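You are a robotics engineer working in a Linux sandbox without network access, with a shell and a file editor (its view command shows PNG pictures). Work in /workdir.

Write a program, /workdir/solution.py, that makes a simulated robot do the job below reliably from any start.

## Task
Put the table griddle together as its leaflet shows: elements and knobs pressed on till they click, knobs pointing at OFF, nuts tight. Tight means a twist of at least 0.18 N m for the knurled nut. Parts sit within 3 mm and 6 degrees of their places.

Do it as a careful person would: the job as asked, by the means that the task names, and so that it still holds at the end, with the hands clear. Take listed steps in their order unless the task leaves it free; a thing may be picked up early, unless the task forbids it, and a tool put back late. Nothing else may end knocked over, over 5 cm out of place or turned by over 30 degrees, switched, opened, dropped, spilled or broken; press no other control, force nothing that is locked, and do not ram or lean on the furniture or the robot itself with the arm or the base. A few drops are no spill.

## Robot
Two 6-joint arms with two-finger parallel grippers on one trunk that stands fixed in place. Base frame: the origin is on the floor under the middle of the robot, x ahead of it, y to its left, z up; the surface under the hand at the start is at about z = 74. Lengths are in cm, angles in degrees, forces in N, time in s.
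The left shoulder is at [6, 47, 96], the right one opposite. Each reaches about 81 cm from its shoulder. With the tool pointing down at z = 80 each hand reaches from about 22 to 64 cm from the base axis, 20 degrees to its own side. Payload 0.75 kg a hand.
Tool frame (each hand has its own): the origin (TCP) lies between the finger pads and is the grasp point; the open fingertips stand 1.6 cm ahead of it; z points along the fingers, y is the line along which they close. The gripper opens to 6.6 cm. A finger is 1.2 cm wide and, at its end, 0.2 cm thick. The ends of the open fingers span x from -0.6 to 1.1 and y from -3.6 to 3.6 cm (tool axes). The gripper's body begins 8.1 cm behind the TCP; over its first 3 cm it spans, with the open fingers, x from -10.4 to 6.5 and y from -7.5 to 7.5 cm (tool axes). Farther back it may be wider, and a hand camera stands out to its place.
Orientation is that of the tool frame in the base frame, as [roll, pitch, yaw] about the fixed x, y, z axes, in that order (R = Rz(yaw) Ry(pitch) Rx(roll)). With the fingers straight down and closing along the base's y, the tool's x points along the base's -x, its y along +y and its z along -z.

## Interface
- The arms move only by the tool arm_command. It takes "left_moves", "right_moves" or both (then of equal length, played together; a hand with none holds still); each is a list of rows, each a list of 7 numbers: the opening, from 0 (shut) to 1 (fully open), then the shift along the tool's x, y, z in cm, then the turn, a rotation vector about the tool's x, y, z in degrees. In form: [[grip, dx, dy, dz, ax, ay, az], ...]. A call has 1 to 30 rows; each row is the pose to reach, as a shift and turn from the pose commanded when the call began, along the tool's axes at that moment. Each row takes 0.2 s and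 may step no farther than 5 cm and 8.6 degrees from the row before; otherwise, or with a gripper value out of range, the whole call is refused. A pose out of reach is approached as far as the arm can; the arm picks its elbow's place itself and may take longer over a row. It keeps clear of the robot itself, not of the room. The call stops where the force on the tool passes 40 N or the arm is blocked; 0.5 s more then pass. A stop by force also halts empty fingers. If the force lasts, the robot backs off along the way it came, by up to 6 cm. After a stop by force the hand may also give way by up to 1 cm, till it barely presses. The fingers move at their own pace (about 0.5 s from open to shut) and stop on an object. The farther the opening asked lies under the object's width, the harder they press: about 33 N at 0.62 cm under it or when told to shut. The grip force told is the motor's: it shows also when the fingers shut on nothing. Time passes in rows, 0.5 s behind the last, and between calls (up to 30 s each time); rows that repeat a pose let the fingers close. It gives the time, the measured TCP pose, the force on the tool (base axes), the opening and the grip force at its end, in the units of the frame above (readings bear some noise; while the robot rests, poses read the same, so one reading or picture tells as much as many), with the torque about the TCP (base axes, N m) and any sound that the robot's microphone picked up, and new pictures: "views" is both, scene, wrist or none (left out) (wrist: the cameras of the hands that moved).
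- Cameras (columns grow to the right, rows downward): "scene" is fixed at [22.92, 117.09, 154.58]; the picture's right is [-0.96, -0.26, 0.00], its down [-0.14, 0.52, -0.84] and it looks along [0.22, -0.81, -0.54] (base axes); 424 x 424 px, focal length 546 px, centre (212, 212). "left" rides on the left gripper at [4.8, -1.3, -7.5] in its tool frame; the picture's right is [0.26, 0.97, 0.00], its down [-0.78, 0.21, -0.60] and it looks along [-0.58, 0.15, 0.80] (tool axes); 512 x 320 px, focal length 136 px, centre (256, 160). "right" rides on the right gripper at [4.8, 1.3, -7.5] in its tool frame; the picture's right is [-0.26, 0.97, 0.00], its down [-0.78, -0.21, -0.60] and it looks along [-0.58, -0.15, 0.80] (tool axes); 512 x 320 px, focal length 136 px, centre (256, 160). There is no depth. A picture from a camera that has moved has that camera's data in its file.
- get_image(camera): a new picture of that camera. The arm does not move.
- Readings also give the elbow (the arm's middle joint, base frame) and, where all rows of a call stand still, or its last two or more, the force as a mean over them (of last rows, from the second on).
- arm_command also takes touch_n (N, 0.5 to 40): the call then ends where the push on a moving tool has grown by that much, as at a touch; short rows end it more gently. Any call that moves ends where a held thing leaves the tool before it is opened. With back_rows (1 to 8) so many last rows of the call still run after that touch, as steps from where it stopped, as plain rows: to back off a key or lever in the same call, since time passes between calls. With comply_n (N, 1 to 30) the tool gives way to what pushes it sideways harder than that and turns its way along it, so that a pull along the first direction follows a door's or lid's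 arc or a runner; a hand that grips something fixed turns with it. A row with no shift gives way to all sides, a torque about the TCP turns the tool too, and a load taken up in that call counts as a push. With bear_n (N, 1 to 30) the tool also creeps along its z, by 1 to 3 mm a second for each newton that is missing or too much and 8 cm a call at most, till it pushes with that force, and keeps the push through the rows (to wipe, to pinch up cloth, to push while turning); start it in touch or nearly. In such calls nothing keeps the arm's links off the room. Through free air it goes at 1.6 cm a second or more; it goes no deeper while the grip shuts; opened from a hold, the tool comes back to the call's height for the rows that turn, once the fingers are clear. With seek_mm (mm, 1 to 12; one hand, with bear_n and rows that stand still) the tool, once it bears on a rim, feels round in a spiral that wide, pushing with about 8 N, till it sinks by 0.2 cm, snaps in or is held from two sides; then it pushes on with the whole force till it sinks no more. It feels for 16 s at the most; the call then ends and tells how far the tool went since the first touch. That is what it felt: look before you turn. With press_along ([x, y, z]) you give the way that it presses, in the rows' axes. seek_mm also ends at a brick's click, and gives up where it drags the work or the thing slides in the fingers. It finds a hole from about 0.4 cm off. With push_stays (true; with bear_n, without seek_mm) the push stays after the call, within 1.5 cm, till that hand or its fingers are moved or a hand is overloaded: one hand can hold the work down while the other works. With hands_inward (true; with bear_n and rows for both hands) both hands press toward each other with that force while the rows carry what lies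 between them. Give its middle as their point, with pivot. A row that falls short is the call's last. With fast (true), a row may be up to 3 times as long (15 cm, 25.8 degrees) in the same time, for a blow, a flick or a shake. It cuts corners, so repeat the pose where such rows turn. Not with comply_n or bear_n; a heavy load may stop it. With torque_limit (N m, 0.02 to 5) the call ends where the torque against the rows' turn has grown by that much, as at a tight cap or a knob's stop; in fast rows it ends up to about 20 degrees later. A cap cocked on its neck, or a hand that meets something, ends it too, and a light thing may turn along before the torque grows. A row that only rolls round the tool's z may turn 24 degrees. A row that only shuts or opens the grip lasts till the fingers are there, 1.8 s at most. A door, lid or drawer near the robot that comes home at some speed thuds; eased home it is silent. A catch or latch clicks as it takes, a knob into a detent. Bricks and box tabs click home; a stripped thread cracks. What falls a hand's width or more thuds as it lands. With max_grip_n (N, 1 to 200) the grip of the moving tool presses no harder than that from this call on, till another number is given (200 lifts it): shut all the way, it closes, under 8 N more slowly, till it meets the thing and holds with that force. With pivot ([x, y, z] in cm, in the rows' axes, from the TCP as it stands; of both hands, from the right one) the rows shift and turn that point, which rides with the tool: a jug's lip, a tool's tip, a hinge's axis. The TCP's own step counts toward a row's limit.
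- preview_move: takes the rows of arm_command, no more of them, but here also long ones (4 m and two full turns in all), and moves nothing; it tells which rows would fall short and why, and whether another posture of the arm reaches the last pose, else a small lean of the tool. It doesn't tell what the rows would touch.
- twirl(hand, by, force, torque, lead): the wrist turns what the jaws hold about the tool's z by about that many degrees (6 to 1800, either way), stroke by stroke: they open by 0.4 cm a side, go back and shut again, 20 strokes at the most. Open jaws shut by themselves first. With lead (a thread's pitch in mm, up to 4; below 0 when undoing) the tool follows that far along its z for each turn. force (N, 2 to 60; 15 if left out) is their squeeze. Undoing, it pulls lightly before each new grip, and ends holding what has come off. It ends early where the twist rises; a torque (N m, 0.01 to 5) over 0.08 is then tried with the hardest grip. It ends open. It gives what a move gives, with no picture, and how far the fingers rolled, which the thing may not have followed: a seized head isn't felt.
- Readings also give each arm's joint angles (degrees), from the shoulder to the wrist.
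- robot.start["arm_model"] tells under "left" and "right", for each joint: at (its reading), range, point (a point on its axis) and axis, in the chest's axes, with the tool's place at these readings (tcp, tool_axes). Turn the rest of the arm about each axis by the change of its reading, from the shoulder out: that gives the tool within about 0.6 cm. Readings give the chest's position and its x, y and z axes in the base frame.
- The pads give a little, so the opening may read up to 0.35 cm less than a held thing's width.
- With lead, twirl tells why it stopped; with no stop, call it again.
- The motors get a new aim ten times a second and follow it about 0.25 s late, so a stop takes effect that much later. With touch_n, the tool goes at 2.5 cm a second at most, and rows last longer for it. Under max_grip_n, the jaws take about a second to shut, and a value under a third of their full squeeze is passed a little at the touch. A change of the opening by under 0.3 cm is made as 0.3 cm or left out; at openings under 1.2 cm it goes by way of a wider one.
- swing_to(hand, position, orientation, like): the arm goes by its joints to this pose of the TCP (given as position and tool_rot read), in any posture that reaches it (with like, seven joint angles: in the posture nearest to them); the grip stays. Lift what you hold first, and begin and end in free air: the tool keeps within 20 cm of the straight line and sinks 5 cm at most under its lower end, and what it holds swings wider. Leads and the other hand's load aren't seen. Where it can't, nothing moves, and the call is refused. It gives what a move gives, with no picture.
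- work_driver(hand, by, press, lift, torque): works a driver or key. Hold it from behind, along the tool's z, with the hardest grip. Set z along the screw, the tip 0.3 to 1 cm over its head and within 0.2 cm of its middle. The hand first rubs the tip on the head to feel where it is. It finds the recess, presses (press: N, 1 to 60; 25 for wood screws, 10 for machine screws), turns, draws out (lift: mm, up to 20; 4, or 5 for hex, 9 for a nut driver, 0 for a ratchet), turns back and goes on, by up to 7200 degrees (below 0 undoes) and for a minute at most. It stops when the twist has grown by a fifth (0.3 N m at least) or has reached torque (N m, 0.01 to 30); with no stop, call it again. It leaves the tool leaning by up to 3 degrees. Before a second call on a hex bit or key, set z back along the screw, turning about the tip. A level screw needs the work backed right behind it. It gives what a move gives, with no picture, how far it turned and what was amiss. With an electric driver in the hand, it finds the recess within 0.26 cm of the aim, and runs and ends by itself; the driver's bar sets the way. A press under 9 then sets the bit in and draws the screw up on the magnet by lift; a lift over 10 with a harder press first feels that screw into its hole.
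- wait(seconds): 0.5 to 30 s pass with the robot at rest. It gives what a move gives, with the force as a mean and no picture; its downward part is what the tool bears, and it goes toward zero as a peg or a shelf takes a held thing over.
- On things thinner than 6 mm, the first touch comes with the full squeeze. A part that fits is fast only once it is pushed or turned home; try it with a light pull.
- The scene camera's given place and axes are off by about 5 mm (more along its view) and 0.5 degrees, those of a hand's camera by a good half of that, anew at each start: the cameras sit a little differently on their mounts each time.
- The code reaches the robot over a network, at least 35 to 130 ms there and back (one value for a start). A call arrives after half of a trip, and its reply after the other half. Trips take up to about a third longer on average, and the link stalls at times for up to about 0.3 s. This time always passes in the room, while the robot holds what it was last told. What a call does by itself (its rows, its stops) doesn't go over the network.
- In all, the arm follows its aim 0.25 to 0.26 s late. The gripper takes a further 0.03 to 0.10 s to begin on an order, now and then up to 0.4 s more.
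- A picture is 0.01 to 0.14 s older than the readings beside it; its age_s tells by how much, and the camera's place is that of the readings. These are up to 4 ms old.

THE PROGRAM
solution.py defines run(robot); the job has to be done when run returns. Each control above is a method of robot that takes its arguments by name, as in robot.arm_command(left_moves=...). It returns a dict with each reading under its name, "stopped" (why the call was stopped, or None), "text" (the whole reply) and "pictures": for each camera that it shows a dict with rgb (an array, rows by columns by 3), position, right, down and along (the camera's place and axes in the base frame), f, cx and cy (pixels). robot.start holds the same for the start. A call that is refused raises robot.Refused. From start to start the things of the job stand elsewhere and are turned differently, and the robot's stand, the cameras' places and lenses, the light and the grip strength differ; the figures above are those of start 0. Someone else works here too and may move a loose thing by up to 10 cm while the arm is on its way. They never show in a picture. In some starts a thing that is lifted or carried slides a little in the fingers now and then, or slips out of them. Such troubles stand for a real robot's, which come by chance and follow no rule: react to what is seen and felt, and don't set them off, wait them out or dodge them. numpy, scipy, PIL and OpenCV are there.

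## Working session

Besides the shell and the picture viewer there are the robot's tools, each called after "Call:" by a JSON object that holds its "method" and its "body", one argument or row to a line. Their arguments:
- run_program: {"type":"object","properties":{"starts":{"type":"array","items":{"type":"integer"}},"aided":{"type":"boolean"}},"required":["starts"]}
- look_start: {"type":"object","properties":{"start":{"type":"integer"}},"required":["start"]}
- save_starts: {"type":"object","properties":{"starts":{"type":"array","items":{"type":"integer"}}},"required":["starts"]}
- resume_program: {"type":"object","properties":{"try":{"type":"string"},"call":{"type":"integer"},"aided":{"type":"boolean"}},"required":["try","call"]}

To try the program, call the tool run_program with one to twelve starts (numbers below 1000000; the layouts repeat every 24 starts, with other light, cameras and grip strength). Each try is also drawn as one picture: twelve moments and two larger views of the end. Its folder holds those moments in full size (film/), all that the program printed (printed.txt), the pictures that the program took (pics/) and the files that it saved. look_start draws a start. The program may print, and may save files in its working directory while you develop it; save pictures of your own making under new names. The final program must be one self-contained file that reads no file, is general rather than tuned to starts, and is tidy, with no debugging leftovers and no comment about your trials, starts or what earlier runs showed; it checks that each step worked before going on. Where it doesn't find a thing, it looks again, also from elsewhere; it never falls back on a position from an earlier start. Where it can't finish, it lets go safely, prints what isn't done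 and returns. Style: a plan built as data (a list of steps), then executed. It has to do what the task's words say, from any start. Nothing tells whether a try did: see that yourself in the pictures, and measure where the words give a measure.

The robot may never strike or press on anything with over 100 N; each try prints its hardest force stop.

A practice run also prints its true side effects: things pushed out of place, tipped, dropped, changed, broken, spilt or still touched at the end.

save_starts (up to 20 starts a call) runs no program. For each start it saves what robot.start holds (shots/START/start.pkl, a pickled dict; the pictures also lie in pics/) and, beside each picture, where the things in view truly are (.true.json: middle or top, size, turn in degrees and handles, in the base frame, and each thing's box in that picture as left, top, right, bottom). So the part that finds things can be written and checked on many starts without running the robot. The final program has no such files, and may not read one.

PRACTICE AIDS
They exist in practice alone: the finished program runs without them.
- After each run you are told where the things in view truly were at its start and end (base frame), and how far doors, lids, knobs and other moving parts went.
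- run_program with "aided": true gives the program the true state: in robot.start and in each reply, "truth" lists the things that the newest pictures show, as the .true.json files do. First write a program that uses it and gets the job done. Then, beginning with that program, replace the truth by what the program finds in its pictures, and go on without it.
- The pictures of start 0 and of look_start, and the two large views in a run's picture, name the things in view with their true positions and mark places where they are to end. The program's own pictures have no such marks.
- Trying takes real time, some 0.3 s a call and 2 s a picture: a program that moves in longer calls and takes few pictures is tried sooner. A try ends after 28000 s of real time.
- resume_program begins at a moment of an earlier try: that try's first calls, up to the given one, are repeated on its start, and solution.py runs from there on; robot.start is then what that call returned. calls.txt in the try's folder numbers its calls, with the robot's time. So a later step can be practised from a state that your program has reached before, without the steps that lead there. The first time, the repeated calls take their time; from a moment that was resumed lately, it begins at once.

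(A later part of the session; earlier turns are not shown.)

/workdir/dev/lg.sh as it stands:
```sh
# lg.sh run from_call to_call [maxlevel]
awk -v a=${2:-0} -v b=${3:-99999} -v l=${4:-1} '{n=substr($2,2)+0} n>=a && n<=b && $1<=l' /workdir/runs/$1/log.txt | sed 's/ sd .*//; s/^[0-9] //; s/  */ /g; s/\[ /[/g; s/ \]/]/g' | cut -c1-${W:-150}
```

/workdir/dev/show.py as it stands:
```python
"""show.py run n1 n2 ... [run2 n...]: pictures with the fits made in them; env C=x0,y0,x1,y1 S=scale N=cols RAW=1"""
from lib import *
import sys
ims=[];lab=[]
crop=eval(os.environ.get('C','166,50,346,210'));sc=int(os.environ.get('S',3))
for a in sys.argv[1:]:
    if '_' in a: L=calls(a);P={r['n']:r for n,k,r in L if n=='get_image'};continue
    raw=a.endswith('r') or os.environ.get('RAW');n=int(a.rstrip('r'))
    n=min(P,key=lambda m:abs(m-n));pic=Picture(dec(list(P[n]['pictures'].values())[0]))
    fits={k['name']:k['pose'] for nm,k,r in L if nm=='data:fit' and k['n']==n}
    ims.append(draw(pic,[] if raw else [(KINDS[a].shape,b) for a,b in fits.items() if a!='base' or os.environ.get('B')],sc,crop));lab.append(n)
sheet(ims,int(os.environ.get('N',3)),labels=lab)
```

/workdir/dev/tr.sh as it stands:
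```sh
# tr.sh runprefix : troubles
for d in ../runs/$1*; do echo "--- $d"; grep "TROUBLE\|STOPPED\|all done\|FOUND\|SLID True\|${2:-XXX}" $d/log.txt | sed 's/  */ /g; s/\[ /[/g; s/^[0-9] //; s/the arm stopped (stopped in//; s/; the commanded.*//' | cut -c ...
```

Call:
{"method": "run_program", "body": {
  "starts": [125,126,127,128,129,130,131,132,133,134,135,136]
}}

```text
start 125: the program ran to its end; ended at 1775 s after 911 calls; force stops 0; side effects: none; picture: runs/048_start125/film.png
truly, at the start (base frame, cm): griddle base middle [49.6, -10.2, 77.5], turned -90.0 degrees; long splash guard middle [40.6, -46.3, 77.7], turned -1.0 degrees; grease cup middle [34.9, -27.1, 75.4], turned -83.0 degrees; ceramic rest middle [62.2, -37.5, 74.6], turned -158.0 degrees; ribbed plate middle [33.8, 17.0, 75.3], turned -91.0 degrees; lock pin middle [41.6, -37.1, 75.5], turned -62.0 degrees; side handle middle [33.0, 26.7, 74.7], turned -89.0 degrees; short splash guard middle [32.9, -49.4, 77.7], turned -1.0 degrees; ceramic rest middle [71.0, -45.1, 74.6], turned 46.0 degrees; flat plate middle [49.7, 19.1, 75.3], turned -82.0 degrees; lock pin middle [33.4, -8.3, 75.5], turned 39.0 degrees; side handle middle [68.5, 18.8, 74.7], turned 0.0 degrees; short splash guard middle [48.3, -49.6, 77.7], turned -1.0 degrees; heating element middle [32.2, -37.5, 74.7], turned 10.0 degrees; knurled nut middle [43.4, 29.5, 74.6], turned -87.0 degrees; heating element middle [50.0, -34.5, 74.7], turned -91.0 degrees
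truly, at the end (base frame, cm): griddle base middle [48.9, -10.0, 77.5], turned -91.0 degrees; long splash guard middle [58.2, -10.2, 81.5], turned 89.0 degrees; grease cup middle [41.6, -19.8, 79.8], turned -91.0 degrees; ribbed plate middle [51.0, -3.8, 80.5], turned -91.0 degrees; lock pin middle [56.5, -3.9, 79.7], turned -28.0 degrees; side handle middle [51.3, 5.9, 79.1], turned -91.0 degrees; short splash guard middle [51.2, 3.3, 81.5], turned 179.0 degrees; flat plate middle [50.7, -16.4, 80.5], turned -91.0 degrees; lock pin middle [56.3, -16.5, 79.7], turned 37.0 degrees; short splash guard middle [50.6, -23.3, 81.5], turned -1.0 degrees; knurled nut middle [51.3, 5.9, 80.4], turned -140.0 degrees; control knob middle [41.4, -6.2, 81.2], turned -91.0 degrees; control knob middle [41.6, -0.4, 81.2], turned -91.0 degrees; control knob middle [41.3, -12.0, 81.2], turned -91.0 degrees; bun top middle [31.5, -58.6, 75.6], turned 90.0 degrees; guard rack middle [40.5, -47.8, 75.1], turned -91.0 degrees

start 126: the program ran to its end; ended at 1934 s after 1027 calls; force stops 0; side effects: none; picture: runs/048_start126/film.png
truly, at the start (base frame, cm): griddle base middle [51.9, -1.6, 77.5], turned -94.0 degrees; long splash guard middle [50.9, -35.7, 77.7], turned -4.0 degrees; grease cup middle [30.6, -37.3, 75.4], turned 72.0 degrees; ceramic rest middle [57.4, -24.1, 74.6], turned 161.0 degrees; ribbed plate middle [32.7, 26.4, 75.3], turned -96.0 degrees; lock pin middle [36.0, -7.6, 75.5], turned 25.0 degrees; side handle middle [30.7, 40.0, 74.7], turned -49.0 degrees; short splash guard middle [43.0, -38.3, 77.7], turned -4.0 degrees; ceramic rest middle [58.1, -28.7, 74.6], turned 2.0 degrees; flat plate middle [50.4, 27.9,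 75.3], turned -88.0 degrees; lock pin middle [36.7, -3.7, 75.5], turned -14.0 degrees; side handle middle [49.7, 39.3, 74.7], turned -102.0 degrees; short splash guard middle [58.4, -39.5, 77.7], turned -4.0 degrees; heating element middle [30.6, -20.7, 74.7], turned -137.0 degrees; knurled nut middle [72.3, 28.3, 74.6], turned -12.0 degrees; heating element middle [45.8, -26.5, 74.7], turned -90.0 degrees
truly, at the end (base frame, cm): griddle base middle [51.1, -1.7, 77.5], turned -81.0 degrees; long splash guard middle [60.0, -0.4, 81.5], turned 99.0 degrees; grease cup middle [45.5, -12.6, 79.8], turned 99.0 degrees; ribbed plate middle [52.1, 4.8, 80.5], turned -81.0 degrees; lock pin middle [59.4, -6.9, 79.7], turned 62.0 degrees; side handle middle [50.8, 14.4, 79.1], turned -80.0 degrees; short splash guard middle [51.0, 11.8, 81.5], turned 9.0 degrees; flat plate middle [54.0, -7.6, 80.5], turned -81.0 degrees; lock pin middle [57.5, 5.6, 79.7], turned 133.0 degrees; side handle middle [55.5, -17.2, 79.1], turned -81.0 degrees; short splash guard middle [55.0, -14.4, 81.5], turned 9.0 degrees; knurled nut middle [50.7, 14.4, 80.4], turned -37.0 degrees; control knob middle [43.1, 0.8, 81.2], turned -81.0 degrees; control knob middle [42.2, 6.6, 81.2], turned -81.0 degrees; control knob middle [43.9, -4.9, 81.2], turned -80.0 degrees; bun top middle [31.6, -48.6, 75.6], turned 90.0 degrees
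Trying again: the knob is not seen where it should be

start 127: the program ran to its end; ended at 2023 s after 1054 calls; force stops 0; side effects: none; picture: runs/048_start127/film.png
truly, at the start (base frame, cm): griddle base middle [54.6, 4.8, 77.5], turned -90.0 degrees; long splash guard middle [52.2, -31.3, 77.7], turned 1.0 degrees; grease cup middle [37.6, -10.7, 75.4], turned -47.0 degrees; ceramic rest middle [68.4, -23.9, 74.6], turned -74.0 degrees; ribbed plate middle [35.3, 30.7, 75.3], turned -89.0 degrees; lock pin middle [68.3, -13.6, 75.5], turned -13.0 degrees; side handle middle [36.4, 41.7, 74.7], turned -77.0 degrees; short splash guard middle [44.5, -34.6, 77.7], turned 1.0 degrees; ceramic rest middle [61.4, -20.4, 74.6], turned -15.0 degrees; flat plate middle [52.6, 31.2, 75.3], turned -83.0 degrees; lock pin middle [40.7, -4.0, 75.5], turned 151.0 degrees; short splash guard middle [59.9, -34.4, 77.7], turned 1.0 degrees; heating element middle [39.0, -22.7, 74.7], turned -85.0 degrees; knurled nut middle [62.8, 45.4, 74.6], turned 126.0 degrees; heating element middle [50.5, -21.4, 74.7], turned -90.0 degrees; knurled nut middle [71.4, 32.3, 74.6], turned -164.0 degrees
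truly, at the end (base frame, cm): griddle base middle [54.6, 3.1, 77.5], turned -77.0 degrees; long splash guard middle [63.3, 5.1, 81.5], turned 103.0 degrees; grease cup middle [50.1, -8.1, 79.8], turned 103.0 degrees; ribbed plate middle [55.1, 9.7, 80.5], turned -77.0 degrees; lock pin middle [63.3, -1.4, 79.7], turned 77.0 degrees; side handle middle [52.9, 19.2, 79.1], turned -76.0 degrees; short splash guard middle [53.5, 16.5, 81.5], turned -167.0 degrees; flat plate middle [57.9, -2.6, 80.5], turned -77.0 degrees; lock pin middle [60.4, 10.9, 79.7], turned -103.0 degrees; side handle middle [60.2, -12.0, 79.1], turned 103.0 degrees; short splash guard middle [59.6, -9.4, 81.5], turned 13.0 degrees; knurled nut middle [60.2, -12.0, 80.4], turned 148.0 degrees; control knob middle [47.7, -0.6, 81.2], turned -76.0 degrees; control knob middle [45.1, 10.7, 81.2], turned -76.0 degrees; bun top middle [36.5, -43.6, 75.6], turned 90.0 degrees; bun base middle [36.5, -52.0, 75.2], turned 90.0 degrees
Trying again: the knob is not seen where it should be

start 128: the program ran to its end; ended at 1966 s after 1015 calls; force stops 0; side effects: none; picture: runs/048_start128/film.png
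truly, at the start (base frame, cm): griddle base middle [56.9, -6.4, 77.5], turned -98.0 degrees; long splash guard middle [52.6, -41.2, 77.7], turned 1.0 degrees; grease cup middle [35.5, -21.7, 75.4], turned -104.0 degrees; ceramic rest middle [75.1, -39.2, 74.6], turned -40.0 degrees; ribbed plate middle [39.2, 21.9, 75.3], turned -99.0 degrees; lock pin middle [36.0, -6.6, 75.5], turned -161.0 degrees; side handle middle [35.6, 34.7, 74.7], turned -103.0 degrees; short splash guard middle [45.0, -44.6, 77.7], turned 1.0 degrees; ceramic rest middle [67.8, -32.9, 74.6], turned 19.0 degrees; flat plate middle [55.2, 21.1, 75.3], turned -98.0 degrees; lock pin middle [41.4, -20.4, 75.5], turned -35.0 degrees; side handle middle [52.7, 34.7, 74.7], turned -80.0 degrees; short splash guard middle [60.4, -44.2, 77.7], turned 1.0 degrees; heating element middle [38.0, -31.7, 74.7], turned 85.0 degrees; knurled nut middle [66.1, 23.2, 74.6], turned 63.0 degrees; heating element middle [51.7, -32.3, 74.7], turned -79.0 degrees
truly, at the end (base frame, cm): griddle base middle [55.9, -6.1, 77.5], turned -91.0 degrees; long splash guard middle [64.9, -6.4, 81.5], turned 89.0 degrees; grease cup middle [48.6, -15.9, 79.8], turned -91.0 degrees; ribbed plate middle [58.0, 0.2, 80.5], turned -91.0 degrees; lock pin middle [63.3, -12.6, 79.7], turned -137.0 degrees; side handle middle [58.3, 9.9, 79.1], turned -91.0 degrees; short splash guard middle [58.2, 7.2, 81.5], turned 179.0 degrees; flat plate middle [57.8, -12.4, 80.5], turned -91.0 degrees; lock pin middle [63.5, 0.0, 79.7], turned -46.0 degrees; side handle middle [57.6, -22.1, 79.1], turned 90.0 degrees; short splash guard middle [57.6, -19.5, 81.5], turned -1.0 degrees; knurled nut middle [58.3, 9.9, 80.4], turned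 -21.0 degrees; knurled nut middle [57.6, -22.1, 80.4], turned -87.0 degrees; control knob middle [48.3, -8.0, 81.2], turned -92.0 degrees; control knob middle [48.6, 3.6, 81.2], turned -90.0 degrees; control knob middle [48.5, -2.2, 81.2], turned -92.0 degrees
Trying again: the arm stopped (stopped in row 6 (left hand): the held thing left the tool; the commanded pose is now the measured one)

start 129: the program ran to its end; ended at 1995 s after 1006 calls; force stops 1, the hardest at 40 N; side effects: none; picture: runs/048_start129/film.png
truly, at the start (base frame, cm): griddle base middle [53.2, -0.4, 77.5], turned -90.0 degrees; long splash guard middle [43.9, -35.4, 77.7], turned 0.0 degrees; grease cup middle [35.4, -15.8, 75.4], turned -27.0 degrees; ceramic rest middle [26.8, -37.4, 74.6], turned 79.0 degrees; ribbed plate middle [33.0, 25.5, 75.3], turned -90.0 degrees; lock pin middle [39.6, 7.5, 75.5], turned 43.0 degrees; side handle middle [30.9, 37.5, 74.7], turned -61.0 degrees; short splash guard middle [36.2, -38.6, 77.7], turned 0.0 degrees; ceramic rest middle [68.5, -28.0, 74.6], turned 28.0 degrees; flat plate middle [50.4, 25.1, 75.3], turned -88.0 degrees; lock pin middle [34.8, 2.4, 75.5], turned 168.0 degrees; side handle middle [47.0, 38.5, 74.7], turned -18.0 degrees; short splash guard middle [51.6, -38.6, 77.7], turned 0.0 degrees; heating element middle [32.7, -26.4, 74.7], turned -90.0 degrees; knurled nut middle [60.0, 37.3, 74.6], turned 147.0 degrees; heating element middle [45.1, -27.2, 74.7], turned 90.0 degrees
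truly, at the end (base frame, cm): griddle base middle [52.3, -0.8, 77.5], turned -83.0 degrees; long splash guard middle [61.2, 0.3, 81.5], turned -83.0 degrees; grease cup middle [46.4, -11.5, 79.8], turned -83.0 degrees; ribbed plate middle [53.4, 5.7, 80.5], turned -83.0 degrees; lock pin middle [58.9, 6.4, 79.7], turned -19.0 degrees; side handle middle [52.3, 15.4, 79.1], turned -83.0 degrees; short splash guard middle [52.5, 12.7, 81.5], turned -173.0 degrees; flat plate middle [55.0, -6.8, 80.5], turned -83.0 degrees; lock pin middle [60.5, -6.1, 79.7], turned 78.0 degrees; side handle middle [56.3, -16.4, 79.1], turned 97.0 degrees; short splash guard middle [55.9, -13.6, 81.5], turned 7.0 degrees; knurled nut middle [52.3, 15.4, 80.4], turned 47.0 degrees; knurled nut middle [56.3, -16.4, 80.4], turned -168.0 degrees; control knob middle [45.0, -3.8, 81.2], turned -82.0 degrees; control knob middle [44.3, 2.0, 81.2], turned -83.0 degrees; control knob middle [43.6, 7.7, 81.2], turned -84.0 degrees
Trying again: one end of the short guard rests on the rim
Trying again: the arm stopped (stopped in row 4 (right hand): the force on the tool passed its limit at 40 N (the readings are from after the stop); the commanded pose is now the measured one)

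start 130: the program ran to its end; ended at 2756 s after 1365 calls; force stops 1, the hardest at 41 N; side effects: none; picture: runs/048_start130/film.png
truly, at the start (base frame, cm): griddle base middle [51.4, 7.8, 77.5], turned -93.0 degrees; long splash guard middle [41.1, -25.5, 77.7], turned 0.0 degrees; grease cup middle [28.0, -4.0, 75.4], turned 94.0 degrees; ceramic rest middle [58.4, -17.4, 74.6], turned 48.0 degrees; ribbed plate middle [33.7, 36.4, 75.3], turned -101.0 degrees; lock pin middle [35.6, 3.4, 75.5], turned -162.0 degrees; side handle middle [34.1, 47.4, 74.7], turned -89.0 degrees; short splash guard middle [33.4, -28.7, 77.7], turned 0.0 degrees; ceramic rest middle [69.3, -18.8, 74.6], turned 64.0 degrees; flat plate middle [49.8, 37.0, 75.3], turned -89.0 degrees; lock pin middle [36.7, -3.6, 75.5], turned -75.0 degrees; side handle middle [51.8, 49.2, 74.7], turned -71.0 degrees; short splash guard middle [48.8, -28.7, 77.7], turned 0.0 degrees; heating element middle [31.8, -16.5, 74.7], turned 76.0 degrees; knurled nut middle [67.5, 37.7, 74.6], turned 125.0 degrees; heating element middle [45.0, -17.1, 74.7], turned -93.0 degrees
truly, at the end (base frame, cm): griddle base middle [52.9, 4.2, 77.5], turned -83.0 degrees; long splash guard middle [62.1, 5.3, 81.5], turned 97.0 degrees; grease cup middle [47.1, -6.5, 79.8], turned -83.0 degrees; ribbed plate middle [54.1, 10.7, 80.5], turned -83.0 degrees; lock pin middle [59.6, 11.3, 79.7], turned 16.0 degrees; side handle middle [53.1, 20.3, 79.1], turned -83.0 degrees; short splash guard middle [53.2, 17.7, 81.5], turned 7.0 degrees; flat plate middle [55.7, -1.8, 80.5], turned -83.0 degrees; lock pin middle [61.1, -1.2, 79.7], turned 178.0 degrees; short splash guard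 middle [56.5, -8.8, 81.5], turned 7.0 degrees; knurled nut middle [53.0, 20.3, 80.4], turned -99.0 degrees; control knob middle [45.0, 7.0, 81.2], turned -83.0 degrees; control knob middle [44.3, 12.7, 81.2], turned -84.0 degrees; control knob middle [45.7, 1.2, 81.2], turned -81.0 degrees; bun base middle [31.5, -47.0, 75.2], turned 90.0 degrees; bun top middle [31.5, -38.6, 75.6], turned 90.0 degrees
Trying again: the arm stopped (stopped in row 6 (right hand): the held thing left the tool; the commanded pose is now the measured one)
Trying again: the ceramic rest does not sit right
Trying again: the arm stopped (stopped in row 18 (left hand): the force on the tool passed its limit at 41 N (the readings are from after the stop); the commanded pose is now the measured one)
Trying again: the fingers missed the lock pin
Trying again: the lock pin did not go in
Trying again: one end of the short guard rests on the rim
Trying again: the arm stopped (stopped in row 7 (left hand): the held thing left the tool; the commanded pose is now the measured one)
Trying again: the arm stopped (stopped in row 5 (right hand): the held thing left the tool; the commanded pose is now the measured one)
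Trying again: the knob is not seen where it should be

start 131: the program ran to its end; ended at 2130 s after 1114 calls; force stops 0; side effects: none; picture: runs/048_start131/film.png
truly, at the start (base frame, cm): griddle base middle [58.3, 5.9, 77.5], turned -89.0 degrees; long splash guard middle [50.4, -30.8, 77.7], turned 0.0 degrees; grease cup middle [31.9, -16.7, 75.4], turned 168.0 degrees; ceramic rest middle [32.4, -32.6, 74.6], turned -104.0 degrees; ribbed plate middle [36.4, 30.3, 75.3], turned -93.0 degrees; lock pin middle [39.2, 0.4, 75.5], turned 67.0 degrees; side handle middle [37.3, 43.7, 74.7], turned -109.0 degrees; short splash guard middle [42.7, -34.0, 77.7], turned 0.0 degrees; ceramic rest middle [44.1, -1.8, 74.6], turned -73.0 degrees; flat plate middle [55.4, 32.0, 75.3], turned -90.0 degrees; lock pin middle [40.5, 18.1, 75.5], turned -42.0 degrees; side handle middle [54.0, 45.3, 74.7], turned -86.0 degrees; short splash guard middle [58.1, -34.0, 77.7], turned 0.0 degrees; heating element middle [42.7, -19.9, 74.7], turned 63.0 degrees; knurled nut middle [74.2, 42.6, 74.6], turned -118.0 degrees; heating element middle [60.7, -20.1, 74.7], turned -53.0 degrees
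truly, at the end (base frame, cm): griddle base middle [59.2, -0.3, 77.5], turned -78.0 degrees; long splash guard middle [68.3, 1.6, 81.5], turned 102.0 degrees; grease cup middle [54.4, -11.5, 79.8], turned 102.0 degrees; ribbed plate middle [59.8, 6.3, 80.5], turned -78.0 degrees; lock pin middle [65.2, 7.4, 79.7], turned 84.0 degrees; short splash guard middle [58.2, 13.3, 81.5], turned -168.0 degrees; flat plate middle [62.5, -6.0, 80.5], turned -78.0 degrees; lock pin middle [67.9, -4.9, 79.7], turned -14.0 degrees; side handle middle [64.6, -15.5, 79.1], turned 103.0 degrees; short splash guard middle [64.0, -12.7, 81.5], turned 12.0 degrees; knurled nut middle [64.7, -15.5, 80.4], turned 149.0 degrees; control knob middle [52.3, -4.0, 81.2], turned -77.0 degrees; control knob middle [49.8, 7.4, 81.2], turned -78.0 degrees; control knob middle [51.1, 1.7, 81.2], turned -78.0 degrees; bun base middle [36.5, -52.0, 75.2], turned 90.0 degrees; bun top middle [36.5, -43.6, 75.6], turned 90.0 degrees
Trying again: the ceramic rest is not seen where it should be

start 132: the program ran to its end; ended at 1960 s after 1036 calls; force stops 0; side effects: none; picture: runs/048_start132/film.png
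truly, at the start (base frame, cm): griddle base middle [51.5, -0.3, 77.5], turned -92.0 degrees; long splash guard middle [47.1, -35.7, 77.7], turned -5.0 degrees; grease cup middle [28.8, -15.0, 75.4], turned 20.0 degrees; ceramic rest middle [70.3, -30.0, 74.6], turned -112.0 degrees; ribbed plate middle [33.8, 27.3, 75.3], turned -96.0 degrees; lock pin middle [37.3, -15.4, 75.5], turned -166.0 degrees; side handle middle [32.6, 38.3, 74.7], turned -90.0 degrees; short splash guard middle [39.1, -38.2, 77.7], turned -5.0 degrees; ceramic rest middle [37.0, -3.3, 74.6], turned 73.0 degrees; flat plate middle [49.6, 27.7, 75.3], turned -87.0 degrees; lock pin middle [31.4, 8.6, 75.5], turned 84.0 degrees; side handle middle [49.6, 38.7, 74.7], turned -78.0 degrees; short splash guard middle [54.5, -39.5, 77.7], turned -5.0 degrees; heating element middle [30.0, -24.4, 74.7], turned -87.0 degrees; knurled nut middle [69.2, 31.9, 74.6], turned 131.0 degrees; heating element middle [52.8, -25.7, 74.7], turned -96.0 degrees
truly, at the end (base frame, cm): griddle base middle [51.0, -0.3, 77.5], turned -84.0 degrees; long splash guard middle [60.3, 0.6, 81.5], turned 96.0 degrees; grease cup middle [44.9, -10.8, 79.8], turned -84.0 degrees; ribbed plate middle [52.4, 6.2, 80.5], turned -84.0 degrees; lock pin middle [59.1, -5.9, 79.7], turned -165.0 degrees; side handle middle [51.5, 15.9, 79.1], turned -84.0 degrees; short splash guard middle [51.6, 13.4, 81.5], turned -174.0 degrees; flat plate middle [53.6, -6.3, 80.5], turned -84.0 degrees; lock pin middle [57.8, 6.7, 79.7], turned 107.0 degrees; side handle middle [54.6, -16.0, 79.1], turned -84.0 degrees; short splash guard middle [54.3, -13.3, 81.5], turned 5.0 degrees; knurled nut middle [54.7, -16.0, 80.4], turned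 9.0 degrees; knurled nut middle [51.5, 15.9, 80.4], turned -132.0 degrees; control knob middle [42.6, 8.4, 81.2], turned -84.0 degrees; control knob middle [43.2, 2.7, 81.2], turned -84.0 degrees; control knob middle [43.7, -3.1, 81.2], turned -83.0 degrees
Trying again: the arm stopped (stopped in row 7 (left hand): the held thing left the tool; the commanded pose is now the measured one)

start 133: the program ran to its end; ended at 1780 s after 955 calls; force stops 0; side effects: none; picture: runs/048_start133/film.png
truly, at the start (base frame, cm): griddle base middle [54.0, 0.5, 77.5], turned -91.0 degrees; long splash guard middle [53.1, -36.1, 77.7], turned -9.0 degrees; grease cup middle [36.7, -11.5, 75.4], turned 98.0 degrees; ceramic rest middle [54.2, -27.1, 74.6], turned -93.0 degrees; ribbed plate middle [34.4, 26.5, 75.3], turned -83.0 degrees; lock pin middle [56.4, -20.3, 75.5], turned -81.0 degrees; side handle middle [36.9, 37.9, 74.7], turned -89.0 degrees; short splash guard middle [45.0, -38.1, 77.7], turned -9.0 degrees; ceramic rest middle [61.7, -26.0, 74.6], turned -133.0 degrees; flat plate middle [50.2, 26.5, 75.3], turned -87.0 degrees; lock pin middle [27.1, -18.7, 75.5], turned 94.0 degrees; side handle middle [68.9, 37.6, 74.7], turned -30.0 degrees; short splash guard middle [60.2, -40.4, 77.7], turned -9.0 degrees; heating element middle [30.8, -29.0, 74.7], turned -92.0 degrees; knurled nut middle [65.2, 27.7, 74.6], turned 75.0 degrees; heating element middle [46.7, -26.2, 74.7], turned -91.0 degrees
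truly, at the end (base frame, cm): griddle base middle [53.2, 0.8, 77.5], turned -80.0 degrees; long splash guard middle [62.3, 2.2, 81.5], turned 100.0 degrees; grease cup middle [47.8, -10.2, 79.8], turned 100.0 degrees; ribbed plate middle [54.0, 7.3, 80.5], turned -80.0 degrees; side handle middle [52.5, 16.9, 79.1], turned -81.0 degrees; short splash guard middle [53.1, 14.1, 81.5], turned -170.0 degrees; flat plate middle [56.2, -5.1, 80.5], turned -80.0 degrees; short splash guard middle [57.3, -11.9, 81.5], turned 10.0 degrees; control knob middle [46.1, -2.6, 81.2], turned -80.0 degrees; control knob middle [45.1, 3.1, 81.2], turned -81.0 degrees; control knob middle [44.1, 8.9, 81.2], turned -80.0 degrees; bun top middle [31.5, -48.6, 75.6], turned 90.0 degrees; bun base middle [31.5, -57.0, 75.2], turned 90.0 degrees; bun top middle [39.8, -48.6, 75.6], turned 140.0 degrees; bun base middle [39.8, -57.0, 75.2], turned 160.0 degrees; bun tray middle [44.0, -52.8, 74.4], turned -90.0 degrees

start 134: the program ran to its end; ended at 2007 s after 1040 calls; force stops 0; side effects: none; picture: runs/048_start134/film.png
truly, at the start (base frame, cm): griddle base middle [55.2, 4.6, 77.5], turned 96.0 degrees; long splash guard middle [51.2, -32.4, 77.7], turned -3.0 degrees; grease cup middle [35.3, -9.9, 75.4], turned -163.0 degrees; ceramic rest middle [63.0, -25.4, 74.6], turned -30.0 degrees; ribbed plate middle [37.9, 31.9, 75.3], turned 7.0 degrees; lock pin middle [32.8, 10.4, 75.5], turned -60.0 degrees; side handle middle [36.6, 42.8, 74.7], turned -88.0 degrees; short splash guard middle [43.4, -35.3, 77.7], turned -3.0 degrees; ceramic rest middle [69.9, -18.7, 74.6], turned -5.0 degrees; flat plate middle [56.2, 32.4, 75.3], turned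 -100.0 degrees; lock pin middle [40.8, -2.5, 75.5], turned -123.0 degrees; side handle middle [50.1, 44.3, 74.7], turned -108.0 degrees; short splash guard middle [58.7, -36.0, 77.7], turned -3.0 degrees; heating element middle [36.3, -20.6, 74.7], turned 68.0 degrees; knurled nut middle [72.4, 41.5, 74.6], turned 165.0 degrees; heating element middle [49.3, -22.9, 74.7], turned -82.0 degrees
truly, at the end (base frame, cm): griddle base middle [54.7, 4.4, 77.5], turned 100.0 degrees; long splash guard middle [45.9, 2.9, 81.5], turned 100.0 degrees; grease cup middle [59.8, 15.5, 79.8], turned -80.0 degrees; ribbed plate middle [53.7, -2.1, 80.5], turned 100.0 degrees; side handle middle [49.9, 19.8, 79.1], turned -79.0 degrees; short splash guard middle [50.3, 17.1, 81.5], turned -170.0 degrees; flat plate middle [51.5, 10.3, 80.5], turned 100.0 degrees; side handle middle [55.5, -11.7, 79.1], turned -80.0 degrees; short splash guard middle [54.9, -8.9, 81.5], turned 10.0 degrees; control knob middle [61.8, 7.8, 81.2], turned 101.0 degrees; control knob middle [62.8, 2.1, 81.2], turned 99.0 degrees; control knob middle [63.8, -3.6, 81.2], turned 99.0 degrees; bun top middle [36.5, -43.6, 75.6], turned 90.0 degrees; bun base middle [36.5, -52.0, 75.2], turned 90.0 degrees; bun top middle [44.8, -43.6, 75.6], turned 140.0 degrees; bun base middle [44.8, -52.0, 75.2], turned 160.0 degrees
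Trying again: the knob is not seen where it should be
Trying again: the arm stopped (stopped in row 9 (left hand): the held thing left the tool; the commanded pose is now the measured one)

start 135: the program ran to its end; ended at 330 s after 187 calls; force stops 0; side effects: none; picture: runs/048_start135/film.png
truly, at the start (base frame, cm): griddle base middle [56.2, -4.3, 77.5], turned -93.0 degrees; long splash guard middle [54.4, -41.1, 77.7], turned 1.0 degrees; grease cup middle [37.4, -23.1, 75.4], turned 26.0 degrees; ceramic rest middle [62.9, -28.9, 74.6], turned 0.0 degrees; ribbed plate middle [37.9, 22.3, 75.3], turned -91.0 degrees; lock pin middle [40.6, -13.2, 75.5], turned -161.0 degrees; side handle middle [38.4, 35.8, 74.7], turned -90.0 degrees; short splash guard middle [46.7, -44.4, 77.7], turned 1.0 degrees; ceramic rest middle [74.6, -32.8, 74.6], turned 34.0 degrees; flat plate middle [52.3, 22.4, 75.3], turned 1.0 degrees; side handle middle [57.8, 33.6, 74.7], turned -100.0 degrees; short splash guard middle [62.1, -44.3, 77.7], turned 1.0 degrees; heating element middle [38.2, -32.9, 74.7], turned -83.0 degrees; knurled nut middle [69.5, 32.3, 74.6], turned 121.0 degrees; heating element middle [52.0, -31.7, 74.7], turned 94.0 degrees; knurled nut middle [68.7, 22.0, 74.6], turned -174.0 degrees
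truly, at the end (base frame, cm): griddle base middle [56.2, -4.3, 77.5], turned -93.0 degrees; long splash guard middle [54.4, -41.1, 77.7], turned 1.0 degrees; grease cup middle [35.8, -43.9, 75.4], turned -83.0 degrees; ceramic rest middle [62.9, -28.9, 74.6], turned 0.0 degrees; ribbed plate middle [37.9, 22.3, 75.3], turned -91.0 degrees; lock pin middle [40.6, -13.2, 75.5], turned -161.0 degrees; side handle middle [38.4, 35.8, 74.7], turned -90.0 degrees; short splash guard middle [46.7, -44.4, 77.7], turned 1.0 degrees; ceramic rest middle [74.6, -32.8, 74.6], turned 34.0 degrees; flat plate middle [52.3, 22.4, 75.3], turned 1.0 degrees; side handle middle [57.8, 33.6, 74.7], turned -100.0 degrees; short splash guard middle [62.1, -44.3, 77.7], turned 1.0 degrees; heating element middle [38.2, -32.9, 74.7], turned -83.0 degrees; knurled nut middle [69.5, 32.3, 74.6], turned 121.0 degrees; heating element middle [52.0, -31.7, 74.7], turned 94.0 degrees; knurled nut middle [68.7, 22.0, 74.6], turned -174.0 degrees
Trying again: the knob is not seen where it should be
Trying again: something lies at the spot that was chosen
Trying again: the knob is not seen where it should be
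Trying again: the knob is not seen where it should be
Trying again: the knob is not seen where it should be
Trying again: the knob is not seen where it should be
Trying again: the knob is not seen where it should be
Trying again: the knob is not seen where it should be
Trying again: the knob is not seen where it should be
Trying again: the knob is not seen where it should be
Trying again: the knob is not seen where it should be
Trying again: the knob is not seen where it should be
Stopped, because it did not work in several tries. Not done: draw the base within reach; fit a ceramic rest; fit a ceramic rest; fit a heating element; draw the base within reach; fit a heating element; draw the base within reach; fit a ribbed plate; fit a flat plate; fit a lock pin; fit a lock pin; fit a side handle; fit a side handle; fit a knurled nut; fit a knurled nut; fit a short guard; fit a short guard; fit a long guard; fit a grease cup; fit a knob; fit a knob; fit a knob; push the base back; put the pin block back

start 136: the program ran to its end; ended at 1822 s after 969 calls; force stops 0; side effects: none; picture: runs/048_start136/film.png
truly, at the start (base frame, cm): griddle base middle [54.7, -5.2, 77.5], turned -90.0 degrees; long splash guard middle [46.8, -41.0, 77.7], turned 2.0 degrees; grease cup middle [41.0, -18.2, 75.4], turned -87.0 degrees; ceramic rest middle [68.9, -21.6, 74.6], turned 98.0 degrees; ribbed plate middle [39.4, 22.1, 75.3], turned 104.0 degrees; lock pin middle [35.3, 9.5, 75.5], turned -38.0 degrees; side handle middle [36.9, 34.3, 74.7], turned -86.0 degrees; short splash guard middle [39.2, -44.5, 77.7], turned 2.0 degrees; ceramic rest middle [69.1, -31.1, 74.6], turned -166.0 degrees; flat plate middle [54.8, 22.0, 75.3], turned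 -89.0 degrees; lock pin middle [37.3, -4.1, 75.5], turned -119.0 degrees; side handle middle [48.5, 33.4, 74.7], turned -91.0 degrees; short splash guard middle [54.6, -43.9, 77.7], turned 2.0 degrees; heating element middle [37.4, -29.7, 74.7], turned -83.0 degrees; knurled nut middle [62.0, 33.5, 74.6], turned 119.0 degrees; heating element middle [50.1, -30.1, 74.7], turned -164.0 degrees
truly, at the end (base frame, cm): griddle base middle [54.1, -5.4, 77.5], turned -88.0 degrees; long splash guard middle [63.4, -5.1, 81.5], turned 92.0 degrees; ribbed plate middle [55.8, 1.0, 80.5], turned -88.0 degrees; lock pin middle [61.3, 1.2, 79.7], turned -90.0 degrees; side handle middle [55.5, 10.7, 79.1], turned -87.0 degrees; short splash guard middle [55.5, 8.0, 81.5], turned -178.0 degrees; flat plate middle [56.4, -11.6, 80.5], turned -88.0 degrees; lock pin middle [61.9, -11.4, 79.7], turned -43.0 degrees; side handle middle [56.8, -21.3, 79.1], turned -88.0 degrees; short splash guard middle [56.7, -18.6, 81.5], turned 2.0 degrees; knurled nut middle [55.5, 10.7, 80.4], turned 89.0 degrees; knurled nut middle [56.9, -21.3, 80.4], turned -170.0 degrees; control knob middle [46.4, -2.0, 81.2], turned -88.0 degrees; control knob middle [46.2, 3.8, 81.2], turned -88.0 degrees; control knob middle [46.7, -7.8, 81.2], turned -87.0 degrees; bun top middle [36.6, -53.6, 75.6], turned 90.0 degrees
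```

```bash
cd /workdir/dev; W=150 sh tr.sh 048_start135 | head -14; W=170 sh lg.sh 048_start135 85 135 2 | grep -v candidates | cut -c1-170 | head -50
```

```text
--- ../runs/048_start135
[132 237s] TROUBLE the knob is not seen where it should be
[139 252s] TROUBLE something lies at the spot that was chosen
[143 261s] TROUBLE the knob is not seen where it should be
[147 267s] TROUBLE the knob is not seen where it should be
[151 274s] TROUBLE the knob is not seen where it should be
[155 280s] TROUBLE the knob is not seen where it should be
[159 286s] TROUBLE the knob is not seen where it should be
[163 292s] TROUBLE the knob is not seen where it should be
[167 298s] TROUBLE the knob is not seen where it should be
[171 304s] TROUBLE the knob is not seen where it should be
[175 310s] TROUBLE the knob is not seen where it should be
[179 316s] TROUBLE the knob is not seen where it should be
[179 316s] STOPPED it did not work in several tries
[85 159s] measure grease cup q 0.77 share 0.79 surprise 0.33 [0.01 -0. -0.01 0.31 0.02 0.01]
[85 159s] roll call heating element [(0.92, 0.37, 21)]
[91 167s] landed [0.15 -0.13 -0.07]
[96 172s] measure grease cup q 0.83 share 1.0 surprise 0.78 [0.01 -0.07 -0.06 0.55 -0.13 0.02]
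[96 172s] clear [('pin block', 15.7), ('knob', 7.0)]
[96 172s] pick knob right [32.95 -5.1 74.] lean 6.0 skew None opening 2.2 [55.08 45.4 77.04 7.37 58.8 -123.28]
[98 179s] measure knob q 0.82 share 1.0 surprise 0.34 [-0.08 -0.05 0.04 -0.04 0.07 0.31]
[100 182s] measure knob q 0.79 share 1.0 surprise 0.67 [0. -0. 0.01 -0.11 -0.04 -0.89]
[102 186s] gripped 0.89 of 0.9 [0.04 0.06 0.05 0.07 0. 0.2]
[104 188s] measure knob q 0.81 share 0.64 surprise 0.35 [0.01 0. 0.01 -0.26 0.1 0.14]
[104 188s] set down knob [60.2 -35.6 74.] -108.59
[107 197s] measure knob q 0.81 share 0.64 surprise 0.94 [0.02 0.02 -0.05 -0.73 0.05 -0.06]
[107 197s] roll call ceramic rest [(0.76, 1.0, 16)]
[107 197s] roll call lock pin [(0.8, 1.0, 17)]
[115 206s] landed [0.07 -0.1 -0.03]
[120 212s] measure knob q 0.79 share 1.0 surprise 0.43 [-0.03 -0.1 -0.02 -0.05 -0.14 -0.2]
[120 212s] clear [('pin block', 15.7), ('knob', 6.5)]
[120 212s] pick knob left [38.96 1.03 74.] lean 6.0 skew None opening 2.2 [-52.87 54.39 59.33 -3.51 62.3 -118.65]
[123 220s] measure knob q 0.7 share 1.0 surprise 0.76 [0.08 -0.19 -0.04 0.2 0.12 1.73]
[125 223s] measure knob q 0.66 share 1.0 surprise 0.57 [-0.02 0.01 -0. 0.03 0.24 0.15]
[128 229s] gripped 0.89 of 0.9 [0.01 0.01 0.03 0.12 -0.05 0.05]
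[130 231s] measure knob q 0.67 share 0.64 surprise 1.37 [-0.03 0.03 0.02 2.01 -0.11 0.27]
[130 231s] set down knob [31.4 10. 74.] -171.4
[132 237s] measure knob q 0.71 share 0.62 surprise 1.47 [-0.02 0.06 -0.01 1.95 -0.45 0.25]
[132 237s] roll call knob [(0.24, 1.0, 17)]
[132 237s] TROUBLE the knob is not seen where it should be
[134 241s] set down knob [38.95 0.84 74.] -19.2
```

```bash
cd /workdir/dev; W=130 sh tr.sh 048_start130
```

```text
--- ../runs/048_start130
[282 473s] TROUBLE  row 6 (right hand): the held thing left the tool
[299 500s] FOUND ceramic rest [57.31 -15.35 73.94] 0.09 
[344 605s] TROUBLE the ceramic rest does not sit right
[351 621s] FOUND at once ceramic rest [33.09 13.27 76.51] 4.85
[358 644s] TROUBLE  row 18 (left hand): the force on the tool passed its limit at 41 N (the readings are from after the stop)
[368 659s] FOUND at once ceramic rest [33.08 13.22 76.28] 3.28
[626 1150s] TROUBLE the fingers missed the lock pin
[641 1177s] FOUND lock pin [53.91 -14.4 74.76] 89.99 
[699 1315s] TROUBLE the lock pin did not go in
[724 1357s] FOUND lock pin [43.03 -7.45 79.88] 0.09 
[1045 2076s] TROUBLE one end of the short guard rests on the rim
[1054 2095s] TROUBLE  row 7 (left hand): the held thing left the tool
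[1065 2113s] FOUND at once short guard [36.74 10.37 79.54] 6.3
[1112 2246s] SLID True 0.62 0.74 2.51 [0.12 -0.1 0.66 -0.05 0.21 -0.13] 
[1113 2249s] TROUBLE  row 5 (right hand): the held thing left the tool
[1130 2277s] FOUND rack [41.75 -26.05 74.06] 0.08 
[1236 2518s] TROUBLE the knob is not seen where it should be
[1248 2541s] FOUND knob [50. 38.48 73.93] 0.09 
[1364 2752s] == all done, cpu 176.99
```

```bash
cd /workdir/dev; W=170 sh lg.sh 048_start135 132 150 3 | cut -c1-150 | head -30; grep -i "knob" ../runs/048_start135/log.txt | head -12 | cut -c1-200; C=0,0,512,320 S=1 N=2 python show.py 048_start135 130r 132r 136r 143r
```

```text
[132 237s] measure knob q 0.71 share 0.62 surprise 1.47 [-0.02 0.06 -0.01 1.95 -0.45 0.25]
[132 237s] roll call knob [(0.24, 1.0, 17)]
[132 237s] TROUBLE the knob is not seen where it should be
[134 241s] set down knob [38.95 0.84 74.] -19.2
[136 247s] measure knob q 0.64 share 0.62 surprise 1.29 [-0. 0.03 0.03 1.52 -0.51 0.1]
[137 250s] approach [-0.54 0.72 -2.06 1.64 1. -0.52] lag [0.19 -1.3 -0.62 0.12 0.66 -0.63] F [-6. 8.8 21.6]
[138 251s] land 0.1 -0.0 [-5.3 6.2 21.6]
[139 252s] land 0.2 0.03 [-3.9 6.4 22.6]
[139 252s] landed [0.58 -0.77 2.38]
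[139 252s] TROUBLE something lies at the spot that was chosen
[141 255s] set down knob [35. 6.4 74.] -158.48
[143 261s] measure knob q 0.68 share 0.62 surprise 1.58 [-0.02 0.08 -0.01 2.06 -0.17 0.86]
[143 261s] roll call knob [(0.13, 1.0, 16)]
[143 261s] TROUBLE the knob is not seen where it should be
[145 265s] set down knob [33.8 6.4 74.] -150.3
[147 267s] measure knob q 0.7 share 0.62 surprise 1.69 [-0.02 0.1 0. 2.43 -0.26 0.65]
[147 267s] roll call knob [(0.15, 1.0, 17)]
[147 267s] TROUBLE the knob is not seen where it should be
[149 270s] set down knob [31.4 7.6 74.] 168.0
2 [74 106s] candidates knob [(0.73, 39.0, 1.0), (0.78, 32.9, -5.2), (0.74, 37.5, 12.0), (0.31, 63.9, -24.7)]
3 [74 106s] clear [('pin block', 15.7), ('knob', 7.0)]
3 [74 106s] clear [('pin block', 15.7), ('knob', 6.5)]
1 [96 172s] clear [('pin block', 15.7), ('knob', 7.0)]
0 [96 172s] pick knob right [32.95 -5.1  74.  ] lean 6.0 skew None opening 2.2 [  55.08   45.4    77.04    7.37   58.8  -123.28]
2 [98 179s] measure knob q 0.82 share 1.0 surprise 0.34 [-0.08 -0.05  0.04 -0.04  0.07  0.31] sd [0.01 0.03 0.07 0.37 0.33 0.6 ]
2 [100 182s] measure knob q 0.79 share 1.0 surprise 0.67 [ 0.   -0.    0.01 -0.11 -0.04 -0.89] sd [0.01 0.03 0.05 0.37 0.31 0.49]
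2 [104 188s] measure knob q 0.81 share 0.64 surprise 0.35 [ 0.01  0.    0.01 -0.26  0.1   0.14] sd [0.01 0.03 0.04 0.91 0.42 0.48]
0 [104 188s] set down knob [ 60.2 -35.6  74. ] -108.59
2 [107 197s] measure knob q 0.81 share 0.64 surprise 0.94 [ 0.02  0.02 -0.05 -0.73  0.05 -0.06] sd [0.01 0.02 0.04 0.71 0.43 0.48]
2 [120 212s] measure knob q 0.79 share 1.0 surprise 0.43 [-0.03 -0.1  -0.02 -0.05 -0.14 -0.2 ] sd [0.01 0.03 0.06 0.61 0.45 0.61]
1 [120 212s] clear [('pin block', 15.7), ('knob', 6.5)]
```

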